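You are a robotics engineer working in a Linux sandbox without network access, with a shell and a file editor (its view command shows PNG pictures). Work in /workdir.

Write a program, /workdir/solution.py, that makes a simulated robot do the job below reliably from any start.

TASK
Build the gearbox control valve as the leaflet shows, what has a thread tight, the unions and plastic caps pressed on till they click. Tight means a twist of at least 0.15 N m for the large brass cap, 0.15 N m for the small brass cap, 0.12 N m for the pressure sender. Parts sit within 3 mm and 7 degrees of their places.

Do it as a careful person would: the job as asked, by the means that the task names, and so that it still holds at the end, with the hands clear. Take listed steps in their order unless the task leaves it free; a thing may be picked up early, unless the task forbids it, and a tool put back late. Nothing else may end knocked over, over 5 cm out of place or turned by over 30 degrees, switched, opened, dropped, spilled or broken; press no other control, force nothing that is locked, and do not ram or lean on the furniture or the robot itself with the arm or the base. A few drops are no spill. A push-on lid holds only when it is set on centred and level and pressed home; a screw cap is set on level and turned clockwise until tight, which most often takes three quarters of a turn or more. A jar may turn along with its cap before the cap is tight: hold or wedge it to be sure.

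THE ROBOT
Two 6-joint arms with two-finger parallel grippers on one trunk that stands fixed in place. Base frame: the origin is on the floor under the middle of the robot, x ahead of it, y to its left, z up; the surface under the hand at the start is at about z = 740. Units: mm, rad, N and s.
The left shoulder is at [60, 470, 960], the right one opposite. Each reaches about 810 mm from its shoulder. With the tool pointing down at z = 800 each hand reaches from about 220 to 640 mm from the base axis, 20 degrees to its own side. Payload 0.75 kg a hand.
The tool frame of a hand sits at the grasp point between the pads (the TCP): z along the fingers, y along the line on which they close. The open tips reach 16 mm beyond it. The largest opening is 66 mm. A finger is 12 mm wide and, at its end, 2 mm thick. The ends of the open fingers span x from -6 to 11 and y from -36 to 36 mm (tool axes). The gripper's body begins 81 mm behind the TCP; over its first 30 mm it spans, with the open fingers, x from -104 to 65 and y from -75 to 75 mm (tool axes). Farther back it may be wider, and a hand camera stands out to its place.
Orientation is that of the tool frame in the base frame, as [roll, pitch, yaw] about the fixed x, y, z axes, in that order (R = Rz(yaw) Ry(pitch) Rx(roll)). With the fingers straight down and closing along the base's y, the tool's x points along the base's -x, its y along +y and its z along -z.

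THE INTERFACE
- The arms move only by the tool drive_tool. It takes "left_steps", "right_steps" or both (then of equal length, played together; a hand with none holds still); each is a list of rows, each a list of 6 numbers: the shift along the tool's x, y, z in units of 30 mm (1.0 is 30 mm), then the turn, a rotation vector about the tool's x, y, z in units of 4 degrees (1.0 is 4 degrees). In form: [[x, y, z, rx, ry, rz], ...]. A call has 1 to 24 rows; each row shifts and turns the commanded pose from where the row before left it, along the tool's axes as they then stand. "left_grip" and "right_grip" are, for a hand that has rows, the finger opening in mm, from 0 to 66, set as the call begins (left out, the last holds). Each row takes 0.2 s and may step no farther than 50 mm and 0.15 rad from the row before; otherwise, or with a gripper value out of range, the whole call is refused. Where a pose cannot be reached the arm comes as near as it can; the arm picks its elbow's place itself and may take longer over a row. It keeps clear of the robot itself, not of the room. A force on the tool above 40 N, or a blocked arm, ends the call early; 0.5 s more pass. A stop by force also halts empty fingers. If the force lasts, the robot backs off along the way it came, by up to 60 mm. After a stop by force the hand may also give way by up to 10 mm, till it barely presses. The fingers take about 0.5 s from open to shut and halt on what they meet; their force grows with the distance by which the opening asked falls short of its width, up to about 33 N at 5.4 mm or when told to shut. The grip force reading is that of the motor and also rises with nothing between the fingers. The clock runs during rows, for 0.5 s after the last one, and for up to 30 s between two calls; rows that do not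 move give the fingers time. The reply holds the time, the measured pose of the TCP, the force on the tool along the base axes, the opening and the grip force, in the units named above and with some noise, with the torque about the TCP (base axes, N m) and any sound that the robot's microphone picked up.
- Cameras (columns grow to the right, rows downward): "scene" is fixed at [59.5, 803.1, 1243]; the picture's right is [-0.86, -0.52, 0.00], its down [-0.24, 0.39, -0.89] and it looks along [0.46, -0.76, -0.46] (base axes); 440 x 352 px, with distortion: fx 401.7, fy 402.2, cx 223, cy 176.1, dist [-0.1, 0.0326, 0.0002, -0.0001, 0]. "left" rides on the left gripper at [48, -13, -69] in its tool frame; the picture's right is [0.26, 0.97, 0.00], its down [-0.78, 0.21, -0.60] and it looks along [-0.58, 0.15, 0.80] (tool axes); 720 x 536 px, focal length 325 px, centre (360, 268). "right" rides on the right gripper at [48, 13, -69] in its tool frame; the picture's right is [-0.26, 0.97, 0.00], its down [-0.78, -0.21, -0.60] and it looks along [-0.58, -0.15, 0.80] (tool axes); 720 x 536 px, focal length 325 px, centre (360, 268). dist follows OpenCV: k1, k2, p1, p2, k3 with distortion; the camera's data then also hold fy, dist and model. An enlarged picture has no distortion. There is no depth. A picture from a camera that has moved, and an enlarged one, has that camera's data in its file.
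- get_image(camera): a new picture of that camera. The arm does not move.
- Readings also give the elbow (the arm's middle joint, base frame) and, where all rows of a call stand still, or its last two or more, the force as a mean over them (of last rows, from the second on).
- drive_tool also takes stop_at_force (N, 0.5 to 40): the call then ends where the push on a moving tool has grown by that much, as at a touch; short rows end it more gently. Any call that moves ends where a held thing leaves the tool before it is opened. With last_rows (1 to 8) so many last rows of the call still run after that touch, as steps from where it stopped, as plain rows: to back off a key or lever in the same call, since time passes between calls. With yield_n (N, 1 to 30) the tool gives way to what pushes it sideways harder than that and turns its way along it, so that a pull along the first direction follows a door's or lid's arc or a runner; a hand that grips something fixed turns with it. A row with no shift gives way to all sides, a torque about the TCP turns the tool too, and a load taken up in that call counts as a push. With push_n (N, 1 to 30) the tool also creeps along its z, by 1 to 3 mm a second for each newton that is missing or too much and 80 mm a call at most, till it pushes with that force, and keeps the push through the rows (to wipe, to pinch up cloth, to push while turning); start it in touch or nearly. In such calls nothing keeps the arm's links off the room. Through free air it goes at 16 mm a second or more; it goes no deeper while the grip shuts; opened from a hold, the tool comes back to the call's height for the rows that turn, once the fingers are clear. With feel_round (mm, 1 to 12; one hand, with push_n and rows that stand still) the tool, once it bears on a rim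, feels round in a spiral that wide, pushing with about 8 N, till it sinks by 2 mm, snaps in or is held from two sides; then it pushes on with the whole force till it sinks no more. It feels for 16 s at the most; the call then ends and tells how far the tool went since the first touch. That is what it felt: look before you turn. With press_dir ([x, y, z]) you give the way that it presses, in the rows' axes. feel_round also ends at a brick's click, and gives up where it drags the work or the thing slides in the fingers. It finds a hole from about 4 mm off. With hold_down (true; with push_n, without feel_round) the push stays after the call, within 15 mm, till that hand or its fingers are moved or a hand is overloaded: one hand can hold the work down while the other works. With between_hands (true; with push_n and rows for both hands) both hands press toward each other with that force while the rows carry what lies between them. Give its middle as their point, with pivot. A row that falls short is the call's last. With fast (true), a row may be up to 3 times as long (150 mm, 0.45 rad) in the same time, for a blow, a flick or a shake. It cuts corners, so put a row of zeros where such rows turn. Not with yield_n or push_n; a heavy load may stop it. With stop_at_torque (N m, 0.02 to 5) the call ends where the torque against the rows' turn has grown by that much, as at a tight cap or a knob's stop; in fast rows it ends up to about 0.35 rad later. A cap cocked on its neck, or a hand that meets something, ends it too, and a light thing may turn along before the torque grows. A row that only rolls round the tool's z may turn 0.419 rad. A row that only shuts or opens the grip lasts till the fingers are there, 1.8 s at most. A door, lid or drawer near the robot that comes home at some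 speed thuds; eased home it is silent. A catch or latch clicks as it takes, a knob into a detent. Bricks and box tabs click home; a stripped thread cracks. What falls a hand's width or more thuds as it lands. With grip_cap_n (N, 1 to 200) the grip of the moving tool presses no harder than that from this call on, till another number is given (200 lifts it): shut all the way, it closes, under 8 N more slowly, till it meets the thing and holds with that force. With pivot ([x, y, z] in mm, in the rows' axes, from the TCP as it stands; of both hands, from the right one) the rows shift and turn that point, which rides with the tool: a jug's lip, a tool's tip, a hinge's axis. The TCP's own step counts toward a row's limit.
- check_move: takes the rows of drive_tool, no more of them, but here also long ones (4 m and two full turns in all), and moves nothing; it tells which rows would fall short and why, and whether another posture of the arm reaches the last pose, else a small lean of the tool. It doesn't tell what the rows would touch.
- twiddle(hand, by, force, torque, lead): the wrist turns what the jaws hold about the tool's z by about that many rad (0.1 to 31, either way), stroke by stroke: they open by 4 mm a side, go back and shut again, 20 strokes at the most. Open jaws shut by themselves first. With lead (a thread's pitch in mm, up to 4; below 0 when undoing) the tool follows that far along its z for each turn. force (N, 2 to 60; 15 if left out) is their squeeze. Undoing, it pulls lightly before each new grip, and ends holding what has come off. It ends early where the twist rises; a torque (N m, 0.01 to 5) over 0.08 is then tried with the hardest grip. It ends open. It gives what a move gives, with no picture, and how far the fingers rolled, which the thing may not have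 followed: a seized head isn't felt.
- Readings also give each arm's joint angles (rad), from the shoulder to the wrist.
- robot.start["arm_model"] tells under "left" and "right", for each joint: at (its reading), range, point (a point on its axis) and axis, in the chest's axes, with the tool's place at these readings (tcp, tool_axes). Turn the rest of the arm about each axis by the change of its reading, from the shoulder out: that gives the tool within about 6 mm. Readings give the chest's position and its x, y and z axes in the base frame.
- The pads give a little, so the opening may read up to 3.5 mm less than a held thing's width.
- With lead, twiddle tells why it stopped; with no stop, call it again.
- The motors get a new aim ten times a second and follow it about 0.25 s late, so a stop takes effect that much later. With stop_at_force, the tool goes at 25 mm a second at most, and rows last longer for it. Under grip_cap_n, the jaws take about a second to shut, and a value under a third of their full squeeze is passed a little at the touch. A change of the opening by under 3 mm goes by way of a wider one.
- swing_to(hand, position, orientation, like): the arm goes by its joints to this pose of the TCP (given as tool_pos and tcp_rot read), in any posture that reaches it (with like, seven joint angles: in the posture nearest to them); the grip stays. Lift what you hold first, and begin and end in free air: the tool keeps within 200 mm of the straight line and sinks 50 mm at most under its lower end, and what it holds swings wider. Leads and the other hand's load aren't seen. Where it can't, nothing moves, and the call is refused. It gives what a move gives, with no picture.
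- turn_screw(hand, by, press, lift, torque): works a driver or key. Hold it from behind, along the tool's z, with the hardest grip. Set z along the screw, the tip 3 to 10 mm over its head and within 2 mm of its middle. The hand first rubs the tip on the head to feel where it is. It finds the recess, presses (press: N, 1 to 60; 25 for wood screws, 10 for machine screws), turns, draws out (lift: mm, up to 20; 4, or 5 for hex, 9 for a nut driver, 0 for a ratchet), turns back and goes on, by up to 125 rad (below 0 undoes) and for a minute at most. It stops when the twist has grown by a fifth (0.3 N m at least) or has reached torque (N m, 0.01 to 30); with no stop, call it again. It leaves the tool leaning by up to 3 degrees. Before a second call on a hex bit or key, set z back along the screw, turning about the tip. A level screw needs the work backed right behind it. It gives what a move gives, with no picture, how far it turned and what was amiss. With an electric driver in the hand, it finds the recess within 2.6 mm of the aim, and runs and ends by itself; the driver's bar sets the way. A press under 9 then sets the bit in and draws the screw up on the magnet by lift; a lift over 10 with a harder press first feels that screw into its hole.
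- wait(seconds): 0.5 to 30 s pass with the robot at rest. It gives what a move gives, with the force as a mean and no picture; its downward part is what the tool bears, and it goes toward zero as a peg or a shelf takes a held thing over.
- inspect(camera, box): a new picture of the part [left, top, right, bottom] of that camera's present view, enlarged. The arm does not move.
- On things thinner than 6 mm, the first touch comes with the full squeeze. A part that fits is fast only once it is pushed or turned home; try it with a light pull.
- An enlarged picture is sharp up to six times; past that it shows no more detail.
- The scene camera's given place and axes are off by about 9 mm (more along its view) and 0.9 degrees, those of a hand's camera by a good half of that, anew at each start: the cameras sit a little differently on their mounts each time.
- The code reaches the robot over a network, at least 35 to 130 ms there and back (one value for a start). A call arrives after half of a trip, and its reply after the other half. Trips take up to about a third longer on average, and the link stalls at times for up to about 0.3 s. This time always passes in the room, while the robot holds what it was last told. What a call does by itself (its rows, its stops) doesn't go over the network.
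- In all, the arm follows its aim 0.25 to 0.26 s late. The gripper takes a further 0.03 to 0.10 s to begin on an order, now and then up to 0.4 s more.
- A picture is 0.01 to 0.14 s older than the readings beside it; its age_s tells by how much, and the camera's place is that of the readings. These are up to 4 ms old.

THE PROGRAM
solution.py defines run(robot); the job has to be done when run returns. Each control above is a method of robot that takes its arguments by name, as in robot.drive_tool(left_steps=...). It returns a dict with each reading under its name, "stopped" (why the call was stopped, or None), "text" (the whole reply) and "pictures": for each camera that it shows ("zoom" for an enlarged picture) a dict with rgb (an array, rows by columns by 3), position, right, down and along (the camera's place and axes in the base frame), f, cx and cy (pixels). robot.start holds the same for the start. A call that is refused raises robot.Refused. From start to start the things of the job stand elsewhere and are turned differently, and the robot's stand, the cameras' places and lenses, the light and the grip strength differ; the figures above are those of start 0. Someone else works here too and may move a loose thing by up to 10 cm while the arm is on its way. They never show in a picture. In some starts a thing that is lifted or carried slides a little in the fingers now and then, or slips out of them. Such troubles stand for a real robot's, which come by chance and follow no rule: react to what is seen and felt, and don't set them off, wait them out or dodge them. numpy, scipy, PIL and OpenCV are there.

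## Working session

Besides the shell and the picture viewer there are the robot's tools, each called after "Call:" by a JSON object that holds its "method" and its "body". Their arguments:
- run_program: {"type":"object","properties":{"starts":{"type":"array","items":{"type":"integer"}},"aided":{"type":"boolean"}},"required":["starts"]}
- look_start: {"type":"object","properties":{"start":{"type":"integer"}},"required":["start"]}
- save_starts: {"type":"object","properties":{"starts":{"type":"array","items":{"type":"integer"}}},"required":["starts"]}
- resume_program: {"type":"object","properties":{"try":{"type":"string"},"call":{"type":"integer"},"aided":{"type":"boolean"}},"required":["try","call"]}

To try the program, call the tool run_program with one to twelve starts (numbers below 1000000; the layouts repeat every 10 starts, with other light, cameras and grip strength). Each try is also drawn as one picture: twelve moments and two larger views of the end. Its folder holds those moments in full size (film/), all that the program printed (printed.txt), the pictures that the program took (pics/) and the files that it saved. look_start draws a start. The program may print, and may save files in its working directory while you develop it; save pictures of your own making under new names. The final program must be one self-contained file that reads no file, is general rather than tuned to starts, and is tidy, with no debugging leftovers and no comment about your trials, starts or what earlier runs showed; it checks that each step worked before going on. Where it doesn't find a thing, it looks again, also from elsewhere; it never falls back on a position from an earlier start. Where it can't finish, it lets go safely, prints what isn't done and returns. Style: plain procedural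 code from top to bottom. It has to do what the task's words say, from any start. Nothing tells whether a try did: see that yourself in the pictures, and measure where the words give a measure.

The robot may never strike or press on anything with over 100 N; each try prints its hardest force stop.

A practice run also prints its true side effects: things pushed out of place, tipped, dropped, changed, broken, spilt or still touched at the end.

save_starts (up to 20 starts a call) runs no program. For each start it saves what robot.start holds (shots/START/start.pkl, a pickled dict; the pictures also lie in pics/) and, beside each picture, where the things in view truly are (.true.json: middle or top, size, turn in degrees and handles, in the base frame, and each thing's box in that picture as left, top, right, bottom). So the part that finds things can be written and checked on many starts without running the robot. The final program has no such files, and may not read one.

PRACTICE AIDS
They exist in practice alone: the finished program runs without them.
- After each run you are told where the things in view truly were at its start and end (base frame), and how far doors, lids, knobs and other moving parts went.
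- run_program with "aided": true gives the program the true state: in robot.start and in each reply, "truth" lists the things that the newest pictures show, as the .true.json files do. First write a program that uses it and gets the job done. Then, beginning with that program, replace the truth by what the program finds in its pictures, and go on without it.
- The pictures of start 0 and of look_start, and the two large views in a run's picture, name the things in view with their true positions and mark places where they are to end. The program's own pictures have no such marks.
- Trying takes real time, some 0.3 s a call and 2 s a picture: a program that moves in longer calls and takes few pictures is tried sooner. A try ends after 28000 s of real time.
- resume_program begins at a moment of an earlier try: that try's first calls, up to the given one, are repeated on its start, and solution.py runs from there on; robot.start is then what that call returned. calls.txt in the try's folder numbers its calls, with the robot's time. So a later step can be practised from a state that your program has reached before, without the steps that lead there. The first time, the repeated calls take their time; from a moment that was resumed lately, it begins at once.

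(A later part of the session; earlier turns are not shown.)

Call:
{"method": "run_program", "body": {"starts": [20,21,22,23,24,25,26,27,28,29], "aided": true}}

```text
start 20: the program ran to its end; ended at 1686 s after 1197 calls; force stops 0; side effects: none; picture: runs/022_start20/film.png
truly, at the start (base frame, mm): valve block middle [495.0, 119.0, 774.0], turned -105.0 degrees; selector spool middle [579.0, 439.0, 774.0], turned -100.0 degrees; red selector lever middle [487.0, 455.0, 764.0], turned -100.0 degrees; bronze piston middle [556.0, 309.0, 769.0], turned -100.0 degrees; steel ball middle [426.0, 332.0, 772.0], turned -100.0 degrees; yellow spring middle [503.0, 386.0, 761.0], turned -100.0 degrees; green spring middle [491.0, 321.0, 761.0], turned -100.0 degrees; oil strainer middle [438.0, 397.0, 772.0], turned -100.0 degrees; large brass cap middle [576.0, -106.0, 770.0], turned -101.0 degrees; small brass cap middle [564.0, -171.0, 770.0], turned -101.0 degrees; pressure sender middle [552.0, -236.0, 768.0], turned -101.0 degrees; brass inlet union middle [512.0, -94.0, 765.0], turned -101.0 degrees; steel outlet union middle [499.0, -159.0, 765.0], turned -101.0 degrees; yellow dust cap middle [447.0, -82.0, 767.0], turned -101.0 degrees; blue dust cap middle [435.0, -146.0, 767.0], turned -101.0 degrees; black lever cap middle [568.0, 374.0, 766.0], turned -100.0 degrees
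truly, at the end (base frame, mm): valve block middle [493.0, 119.0, 774.0], turned -107.0 degrees; selector spool middle [501.0, 189.0, 793.0], turned -135.0 degrees; red selector lever middle [319.0, -20.0, 746.0], turned -153.0 degrees; large brass cap middle [521.0, 137.0, 808.0], turned -38.0 degrees; small brass cap middle [507.0, 85.0, 808.0], turned -39.0 degrees; black lever cap middle [330.0, -45.0, 760.0], turned -152.0 degrees; valve parts board middle [503.0, 386.0, 753.0], turned -100.0 degrees; orange towel middle [530.0, -391.0, 761.0]; fittings board middle [500.0, -159.0, 749.0], turned -101.0 degrees; grey boot sock middle [497.0, -553.0, 769.0]; shallow grey crate middle [560.0, -560.0, 762.0], turned -90.0 degrees; grey boot sock middle [624.0, -560.0, 763.0]

start 21: the program ran to its end; ended at 1848 s after 1273 calls; force stops 0; side effects: none; picture: runs/022_start21/film.png
truly, at the start (base frame, mm): valve block middle [528.0, 122.0, 774.0], turned -117.0 degrees; selector spool middle [585.0, 429.0, 774.0], turned -91.0 degrees; red selector lever middle [491.0, 431.0, 764.0], turned -91.0 degrees; bronze piston middle [582.0, 297.0, 769.0], turned -91.0 degrees; steel ball middle [450.0, 300.0, 772.0], turned -91.0 degrees; yellow spring middle [518.0, 364.0, 761.0], turned -91.0 degrees; green spring middle [516.0, 298.0, 761.0], turned -91.0 degrees; oil strainer middle [452.0, 366.0, 772.0], turned -91.0 degrees; large brass cap middle [590.0, -96.0, 770.0], turned -102.0 degrees; small brass cap middle [577.0, -161.0, 770.0], turned -102.0 degrees; pressure sender middle [563.0, -225.0, 768.0], turned -102.0 degrees; brass inlet union middle [526.0, -82.0, 765.0], turned -102.0 degrees; steel outlet union middle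 [512.0, -147.0, 765.0], turned -102.0 degrees; yellow dust cap middle [461.0, -69.0, 767.0], turned -102.0 degrees; blue dust cap middle [448.0, -134.0, 767.0], turned -102.0 degrees; black lever cap middle [584.0, 363.0, 766.0], turned -91.0 degrees
truly, at the end (base frame, mm): valve block middle [527.0, 122.0, 774.0], turned -118.0 degrees; selector spool middle [549.0, 190.0, 793.0], turned -114.0 degrees; red selector lever middle [322.0, -15.0, 746.0], turned -152.0 degrees; large brass cap middle [559.0, 135.0, 808.0], turned -31.0 degrees; small brass cap middle [535.0, 87.0, 808.0], turned -40.0 degrees; steel outlet union middle [488.0, -132.0, 775.0], turned -97.0 degrees; black lever cap middle [334.0, -36.0, 760.0], turned -141.0 degrees; valve parts board middle [518.0, 364.0, 753.0], turned -91.0 degrees; orange towel middle [530.0, -391.0, 761.0]; fittings board middle [511.0, -148.0, 749.0], turned -102.0 degrees; grey boot sock middle [497.0, -553.0, 769.0]; shallow grey crate middle [560.0, -560.0, 762.0], turned -90.0 degrees; grey boot sock middle [624.0, -560.0, 763.0]

start 22: the program ran to its end; ended at 1626 s after 1136 calls; force stops 0; side effects: none; picture: runs/022_start22/film.png
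truly, at the start (base frame, mm): valve block middle [520.0, 111.0, 774.0], turned -125.0 degrees; selector spool middle [602.0, 443.0, 774.0], turned -84.0 degrees; red selector lever middle [508.0, 434.0, 764.0], turned -84.0 degrees; bronze piston middle [615.0, 311.0, 769.0], turned -84.0 degrees; steel ball middle [483.0, 299.0, 772.0], turned -84.0 degrees; yellow spring middle [543.0, 371.0, 761.0], turned -84.0 degrees; green spring middle [549.0, 305.0, 761.0], turned -84.0 degrees; oil strainer middle [477.0, 364.0, 772.0], turned -84.0 degrees; large brass cap middle [564.0, -90.0, 770.0], turned -90.0 degrees; small brass cap middle [564.0, -156.0, 770.0], turned -90.0 degrees; pressure sender middle [564.0, -222.0, 768.0], turned -90.0 degrees; brass inlet union middle [498.0, -90.0, 765.0], turned -90.0 degrees; steel outlet union middle [498.0, -156.0, 765.0], turned -90.0 degrees; yellow dust cap middle [432.0, -90.0, 767.0], turned -90.0 degrees; blue dust cap middle [432.0, -156.0, 767.0], turned -90.0 degrees; black lever cap middle [608.0, 377.0, 766.0], turned -84.0 degrees
truly, at the end (base frame, mm): valve block middle [514.0, 112.0, 774.0], turned -128.0 degrees; selector spool middle [548.0, 175.0, 793.0], turned -106.0 degrees; red selector lever middle [324.0, -20.0, 746.0], turned -151.0 degrees; large brass cap middle [547.0, 119.0, 808.0], turned -39.0 degrees; small brass cap middle [515.0, 76.0, 808.0], turned -44.0 degrees; pressure sender middle [484.0, 39.0, 806.0], turned -45.0 degrees; brass inlet union middle [494.0, 128.0, 802.0], turned -52.0 degrees; yellow dust cap middle [494.0, 128.0, 813.0], turned -71.0 degrees; black lever cap middle [339.0, -43.0, 760.0], turned -137.0 degrees; orange towel middle [530.0, -391.0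, 761.0]; fittings board middle [496.0, -158.0, 749.0], turned -90.0 degrees; valve parts board middle [542.0, 371.0, 753.0], turned -84.0 degrees; grey boot sock middle [497.0, -553.0, 769.0]; shallow grey crate middle [560.0, -560.0, 762.0], turned -90.0 degrees; grey boot sock middle [624.0, -560.0, 763.0]

start 23: the program ran to its end; ended at 1838 s after 1358 calls; force stops 0; side effects: none; picture: runs/022_start23/film.png
truly, at the start (base frame, mm): valve block middle [490.0, 103.0, 774.0], turned -81.0 degrees; selector spool middle [614.0, 418.0, 774.0], turned -110.0 degrees; red selector lever middle [526.0, 450.0, 764.0], turned -110.0 degrees; bronze piston middle [568.0, 294.0, 769.0], turned -110.0 degrees; steel ball middle [444.0, 339.0, 772.0], turned -110.0 degrees; yellow spring middle [529.0, 379.0, 761.0], turned -110.0 degrees; green spring middle [506.0, 317.0, 761.0], turned -110.0 degrees; oil strainer middle [467.0, 401.0, 772.0], turned -110.0 degrees; large brass cap middle [572.0, -93.0, 770.0], turned -91.0 degrees; small brass cap middle [571.0, -159.0, 770.0], turned -91.0 degrees; pressure sender middle [569.0, -225.0, 768.0], turned -91.0 degrees; brass inlet union middle [506.0, -92.0, 765.0], turned -91.0 degrees; steel outlet union middle [505.0, -158.0, 765.0], turned -91.0 degrees; yellow dust cap middle [440.0, -91.0, 767.0], turned -91.0 degrees; blue dust cap middle [439.0, -157.0, 767.0], turned -91.0 degrees; black lever cap middle [591.0, 356.0, 766.0], turned -110.0 degrees
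truly, at the end (base frame, mm): valve block middle [486.0, 102.0, 774.0], turned -84.0 degrees; selector spool middle [466.0, 170.0, 793.0], turned -141.0 degrees; red selector lever middle [321.0, -14.0, 746.0], turned -151.0 degrees; large brass cap middle [505.0, 130.0, 808.0], turned -41.0 degrees; small brass cap middle [512.0, 77.0, 808.0], turned -43.0 degrees; pressure sender middle [516.0, 29.0, 806.0], turned -43.0 degrees; brass inlet union middle [461.0, 99.0, 802.0], turned -56.0 degrees; steel outlet union middle [467.0, 48.0, 802.0], turned -56.0 degrees; yellow dust cap middle [461.0, 99.0, 813.0], turned -59.0 degrees; blue dust cap middle [467.0, 48.0, 813.0], turned -55.0 degrees; black lever cap middle [466.0, 170.0, 821.0], turned -135.0 degrees; orange towel middle [530.0, -391.0, 761.0]; valve parts board middle [529.0, 378.0, 753.0], turned -110.0 degrees; fittings board middle [504.0, -159.0, 749.0], turned -91.0 degrees; grey boot sock middle [497.0, -553.0, 769.0]; shallow grey crate middle [560.0, -560.0, 762.0], turned -90.0 degrees

start 24: the program ran to its end; ended at 1732 s after 1186 calls; force stops 0; side effects: none; picture: runs/022_start24/film.png
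truly, at the start (base frame, mm): valve block middle [565.0, 104.0, 774.0], turned -94.0 degrees; selector spool middle [582.0, 443.0, 774.0], turned -100.0 degrees; red selector lever middle [490.0, 459.0, 764.0], turned -100.0 degrees; bronze piston middle [560.0, 313.0, 769.0], turned -100.0 degrees; steel ball middle [430.0, 335.0, 772.0], turned -100.0 degrees; yellow spring middle [506.0, 389.0, 761.0], turned -100.0 degrees; green spring middle [495.0, 324.0, 761.0], turned -100.0 degrees; oil strainer middle [441.0, 400.0, 772.0], turned -100.0 degrees; large brass cap middle [598.0, -81.0, 770.0], turned -88.0 degrees; small brass cap middle [600.0, -147.0, 770.0], turned -88.0 degrees; pressure sender middle [603.0, -213.0, 768.0], turned -88.0 degrees; brass inlet union middle [532.0, -83.0, 765.0], turned -88.0 degrees; steel outlet union middle [535.0, -149.0, 765.0], turned -88.0 degrees; yellow dust cap middle [466.0, -85.0, 767.0], turned -88.0 degrees; blue dust cap middle [469.0, -151.0, 767.0], turned -88.0 degrees; black lever cap middle [571.0, 378.0, 766.0], turned -100.0 degrees
truly, at the end (base frame, mm): valve block middle [565.0, 105.0, 774.0], turned -94.0 degrees; selector spool middle [558.0, 175.0, 793.0], turned -131.0 degrees; red selector lever middle [314.0, -17.0, 746.0], turned -156.0 degrees; large brass cap middle [589.0, 129.0, 808.0], turned -33.0 degrees; small brass cap middle [586.0, 75.0, 808.0], turned -36.0 degrees; pressure sender middle [581.0, 27.0, 806.0], turned -14.0 degrees; brass inlet union middle [540.0, 106.0, 802.0], turned -47.0 degrees; steel outlet union middle [536.0, 55.0, 803.0], turned -45.0 degrees; yellow dust cap middle [540.0, 106.0, 813.0], turned -47.0 degrees; blue dust cap middle [536.0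, 55.0, 814.0], turned -47.0 degrees; black lever cap middle [558.0, 175.0, 821.0], turned -120.0 degrees; valve parts board middle [506.0, 389.0, 753.0], turned -100.0 degrees; orange towel middle [530.0, -391.0, 761.0]; fittings board middle [534.0, -150.0, 749.0], turned -88.0 degrees; grey boot sock middle [497.0, -553.0, 769.0]; shallow grey crate middle [560.0, -560.0, 762.0], turned -90.0 degrees

start 25: the program ran to its end; ended at 1731 s after 1171 calls; force stops 0; side effects: none; picture: runs/022_start25/film.png
truly, at the start (base frame, mm): valve block middle [499.0, 114.0, 774.0], turned -80.0 degrees; selector spool middle [569.0, 436.0, 774.0], turned -94.0 degrees; red selector lever middle [476.0, 443.0, 764.0], turned -94.0 degrees; bronze piston middle [560.0, 305.0, 769.0], turned -94.0 degrees; steel ball middle [428.0, 314.0, 772.0], turned -94.0 degrees; yellow spring middle [499.0, 375.0, 761.0], turned -94.0 degrees; green spring middle [494.0, 309.0, 761.0], turned -94.0 degrees; oil strainer middle [433.0, 380.0, 772.0], turned -94.0 degrees; large brass cap middle [579.0, -82.0, 770.0], turned -91.0 degrees; small brass cap middle [578.0, -148.0, 770.0], turned -91.0 degrees; pressure sender middle [576.0, -214.0, 768.0], turned -91.0 degrees; brass inlet union middle [513.0, -80.0, 765.0], turned -91.0 degrees; steel outlet union middle [512.0, -146.0, 765.0], turned -91.0 degrees; yellow dust cap middle [447.0, -79.0, 767.0], turned -91.0 degrees; blue dust cap middle [446.0, -145.0, 767.0], turned -91.0 degrees; black lever cap middle [565.0, 370.0, 766.0], turned -94.0 degrees
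truly, at the end (base frame, mm): valve block middle [500.0, 114.0, 774.0], turned -80.0 degrees; selector spool middle [476.0, 180.0, 793.0], turned -126.0 degrees; red selector lever middle [322.0, -16.0, 746.0], turned -153.0 degrees; large brass cap middle [517.0, 143.0, 808.0], turned -37.0 degrees; small brass cap middle [527.0, 90.0, 808.0], turned -40.0 degrees; pressure sender middle [535.0, 43.0, 806.0], turned -41.0 degrees; brass inlet union middle [475.0, 109.0, 802.0], turned -54.0 degrees; steel outlet union middle [484.0, 58.0, 802.0], turned -52.0 degrees; yellow dust cap middle [475.0, 109.0, 813.0], turned -56.0 degrees; blue dust cap middle [484.0, 58.0, 813.0], turned -57.0 degrees; black lever cap middle [476.0, 180.0, 821.0], turned -117.0 degrees; valve parts board middle [499.0, 375.0, 753.0], turned -94.0 degrees; orange towel middle [530.0, -391.0, 761.0]; fittings board middle [511.0, -147.0, 749.0], turned -92.0 degrees; grey boot sock middle [497.0, -553.0, 769.0]; shallow grey crate middle [560.0, -560.0, 762.0], turned -90.0 degrees

start 26: the program ran to its end; ended at 2079 s after 1608 calls; force stops 0; side effects: none; picture: runs/022_start26/film.png
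truly, at the start (base frame, mm): valve block middle [548.0, 110.0, 774.0], turned -66.0 degrees; selector spool middle [565.0, 475.0, 774.0], turned -88.0 degrees; red selector lever middle [471.0, 471.0, 764.0], turned -88.0 degrees; bronze piston middle [570.0, 343.0, 769.0], turned -88.0 degrees; steel ball middle [438.0, 338.0, 772.0], turned -88.0 degrees; yellow spring middle [502.0, 406.0, 761.0], turned -88.0 degrees; green spring middle [504.0, 340.0, 761.0], turned -88.0 degrees; oil strainer middle [436.0, 404.0, 772.0], turned -88.0 degrees; large brass cap middle [583.0, -93.0, 770.0], turned -98.0 degrees; small brass cap middle [573.0, -159.0, 770.0], turned -98.0 degrees; pressure sender middle [564.0, -224.0, 768.0], turned -98.0 degrees; brass inlet union middle [518.0, -84.0, 765.0], turned -98.0 degrees; steel outlet union middle [508.0, -149.0, 765.0], turned -98.0 degrees; yellow dust cap middle [452.0, -75.0, 767.0], turned -98.0 degrees; blue dust cap middle [443.0, -140.0, 767.0], turned -98.0 degrees; black lever cap middle [568.0, 409.0, 766.0], turned -88.0 degrees
truly, at the end (base frame, mm): valve block middle [548.0, 109.0, 774.0], turned -66.0 degrees; selector spool middle [510.0, 168.0, 793.0], turned -119.0 degrees; red selector lever middle [485.0, 156.0, 806.0], turned -62.0 degrees; large brass cap middle [558.0, 142.0, 808.0], turned -34.0 degrees; small brass cap middle [580.0, 92.0, 808.0], turned -37.0 degrees; pressure sender middle [599.0, 48.0, 806.0], turned -34.0 degrees; brass inlet union middle [525.0, 99.0, 802.0], turned -56.0 degrees; steel outlet union middle [546.0, 51.0, 802.0], turned -52.0 degrees; yellow dust cap middle [525.0, 99.0, 813.0], turned -63.0 degrees; blue dust cap middle [546.0, 51.0, 813.0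], turned -61.0 degrees; black lever cap middle [510.0, 168.0, 821.0], turned -113.0 degrees; valve parts board middle [502.0, 407.0, 753.0], turned -88.0 degrees; orange towel middle [530.0, -391.0, 761.0]; fittings board middle [508.0, -150.0, 749.0], turned -98.0 degrees; grey boot sock middle [497.0, -553.0, 769.0]; shallow grey crate middle [560.0, -560.0, 762.0], turned -90.0 degrees

start 27: the program ran to its end; ended at 1746 s after 1221 calls; force stops 2, the hardest at 40 N; side effects: none; picture: runs/022_start27/film.png
truly, at the start (base frame, mm): valve block middle [546.0, 47.0, 774.0], turned -98.0 degrees; selector spool middle [618.0, 385.0, 774.0], turned -84.0 degrees; red selector lever middle [525.0, 375.0, 764.0], turned -84.0 degrees; bronze piston middle [632.0, 254.0, 769.0], turned -84.0 degrees; steel ball middle [501.0, 240.0, 772.0], turned -84.0 degrees; yellow spring middle [559.0, 312.0, 761.0], turned -84.0 degrees; green spring middle [566.0, 247.0, 761.0], turned -84.0 degrees; oil strainer middle [494.0, 305.0, 772.0], turned -84.0 degrees; large brass cap middle [608.0, -150.0, 770.0], turned -98.0 degrees; small brass cap middle [599.0, -215.0, 770.0], turned -98.0 degrees; pressure sender middle [590.0, -281.0, 768.0], turned -98.0 degrees; brass inlet union middle [543.0, -141.0, 765.0], turned -98.0 degrees; steel outlet union middle [534.0, -206.0, 765.0], turned -98.0 degrees; yellow dust cap middle [478.0, -132.0, 767.0], turned -98.0 degrees; blue dust cap middle [469.0, -198.0, 767.0], turned -98.0 degrees; black lever cap middle [625.0, 319.0, 766.0], turned -84.0 degrees
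truly, at the end (base frame, mm): valve block middle [541.0, 50.0, 774.0], turned -99.0 degrees; selector spool middle [541.0, 121.0, 793.0], turned -114.0 degrees; red selector lever middle [307.0, -12.0, 746.0], turned -153.0 degrees; large brass cap middle [567.0, 72.0, 808.0], turned -40.0 degrees; small brass cap middle [559.0, 18.0, 808.0], turned -43.0 degrees; pressure sender middle [551.0, -29.0, 806.0], turned -16.0 degrees; brass inlet union middle [517.0, 54.0, 802.0], turned -54.0 degrees; steel outlet union middle [508.0, 2.0, 802.0], turned -45.0 degrees; yellow dust cap middle [517.0, 54.0, 813.0], turned -56.0 degrees; blue dust cap middle [508.0, 3.0, 814.0], turned -51.0 degrees; black lever cap middle [541.0, 121.0, 821.0], turned -105.0 degrees; fittings board middle [533.0, -207.0, 749.0], turned -98.0 degrees; valve parts board middle [559.0, 313.0, 753.0], turned -84.0 degrees; orange towel middle [580.0, -441.0, 761.0]; grey boot sock middle [547.0, -603.0, 769.0]; shallow grey crate middle [610.0, -610.0, 762.0], turned -90.0 degrees

start 28: the program ran to its end; ended at 1832 s after 1369 calls; force stops 0; side effects: none; picture: runs/022_start28/film.png
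truly, at the start (base frame, mm): valve block middle [582.0, 89.0, 774.0], turned -101.0 degrees; selector spool middle [576.0, 439.0, 774.0], turned -92.0 degrees; red selector lever middle [482.0, 442.0, 764.0], turned -92.0 degrees; bronze piston middle [571.0, 307.0, 769.0], turned -92.0 degrees; steel ball middle [440.0, 311.0, 772.0], turned -92.0 degrees; yellow spring middle [508.0, 375.0, 761.0], turned -92.0 degrees; green spring middle [505.0, 309.0, 761.0], turned -92.0 degrees; oil strainer middle [442.0, 377.0, 772.0], turned -92.0 degrees; large brass cap middle [591.0, -93.0, 770.0], turned -91.0 degrees; small brass cap middle [590.0, -159.0, 770.0], turned -91.0 degrees; pressure sender middle [590.0, -225.0, 768.0], turned -91.0 degrees; brass inlet union middle [525.0, -93.0, 765.0], turned -91.0 degrees; steel outlet union middle [524.0, -159.0, 765.0], turned -91.0 degrees; yellow dust cap middle [459.0, -92.0, 767.0], turned -91.0 degrees; blue dust cap middle [458.0, -158.0, 767.0], turned -91.0 degrees; black lever cap middle [574.0, 373.0, 766.0], turned -92.0 degrees
truly, at the end (base frame, mm): valve block middle [581.0, 89.0, 774.0], turned -102.0 degrees; selector spool middle [583.0, 160.0, 793.0], turned -121.0 degrees; red selector lever middle [556.0, 166.0, 806.0], turned -104.0 degrees; large brass cap middle [607.0, 110.0, 808.0], turned -34.0 degrees; small brass cap middle [598.0, 57.0, 808.0], turned 21.0 degrees; pressure sender middle [587.0, 10.0, 806.0], turned -11.0 degrees; brass inlet union middle [556.0, 94.0, 802.0], turned -53.0 degrees; steel outlet union middle [294.0, -30.0, 750.0], turned -89.0 degrees; yellow dust cap middle [556.0, 94.0, 813.0], turned -50.0 degrees; blue dust cap middle [547.0, 42.0, 804.0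], turned -49.0 degrees; black lever cap middle [583.0, 160.0, 821.0], turned -105.0 degrees; valve parts board middle [507.0, 375.0, 753.0], turned -92.0 degrees; orange towel middle [530.0, -391.0, 761.0]; fittings board middle [523.0, -159.0, 749.0], turned -91.0 degrees; grey boot sock middle [497.0, -553.0, 769.0]; shallow grey crate middle [560.0, -560.0, 762.0], turned -90.0 degrees

start 29: the program ran to its end; ended at 1937 s after 1381 calls; force stops 0; side effects: none; picture: runs/022_start29/film.png
truly, at the start (base frame, mm): valve block middle [568.0, 115.0, 774.0], turned -80.0 degrees; selector spool middle [580.0, 434.0, 774.0], turned -85.0 degrees; red selector lever middle [487.0, 425.0, 764.0], turned -85.0 degrees; bronze piston middle [592.0, 302.0, 769.0], turned -85.0 degrees; steel ball middle [461.0, 290.0, 772.0], turned -85.0 degrees; yellow spring middle [520.0, 362.0, 761.0], turned -85.0 degrees; green spring middle [527.0, 296.0, 761.0], turned -85.0 degrees; oil strainer middle [455.0, 356.0, 772.0], turned -85.0 degrees; large brass cap middle [577.0, -81.0, 770.0], turned -91.0 degrees; small brass cap middle [575.0, -147.0, 770.0], turned -91.0 degrees; pressure sender middle [573.0, -213.0, 768.0], turned -91.0 degrees; brass inlet union middle [511.0, -79.0, 765.0], turned -91.0 degrees; steel outlet union middle [509.0, -145.0, 765.0], turned -91.0 degrees; yellow dust cap middle [445.0, -77.0, 767.0], turned -91.0 degrees; blue dust cap middle [443.0, -143.0, 767.0], turned -91.0 degrees; black lever cap middle [586.0, 368.0, 766.0], turned -85.0 degrees
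truly, at the end (base frame, mm): valve block middle [568.0, 114.0, 774.0], turned -80.0 degrees; selector spool middle [543.0, 181.0, 793.0], turned -110.0 degrees; red selector lever middle [516.0, 176.0, 806.0], turned -80.0 degrees; large brass cap middle [585.0, 144.0, 808.0], turned -32.0 degrees; small brass cap middle [596.0, 91.0, 808.0], turned -35.0 degrees; pressure sender middle [577.0, 65.0, 806.0], turned 64.0 degrees; brass inlet union middle [543.0, 110.0, 802.0], turned -50.0 degrees; steel outlet union middle [553.0, 59.0, 802.0], turned -54.0 degrees; yellow dust cap middle [543.0, 110.0, 813.0], turned -52.0 degrees; blue dust cap middle [553.0, 59.0, 813.0], turned -50.0 degrees; black lever cap middle [543.0, 181.0, 821.0], turned -106.0 degrees; valve parts board middle [520.0, 362.0, 753.0], turned -85.0 degrees; orange towel middle [530.0, -391.0, 761.0]; fittings board middle [509.0, -145.0, 749.0], turned -92.0 degrees; grey boot sock middle [497.0, -553.0, 769.0]; shallow grey crate middle [560.0, -560.0, 762.0], turned -90.0 degrees
```

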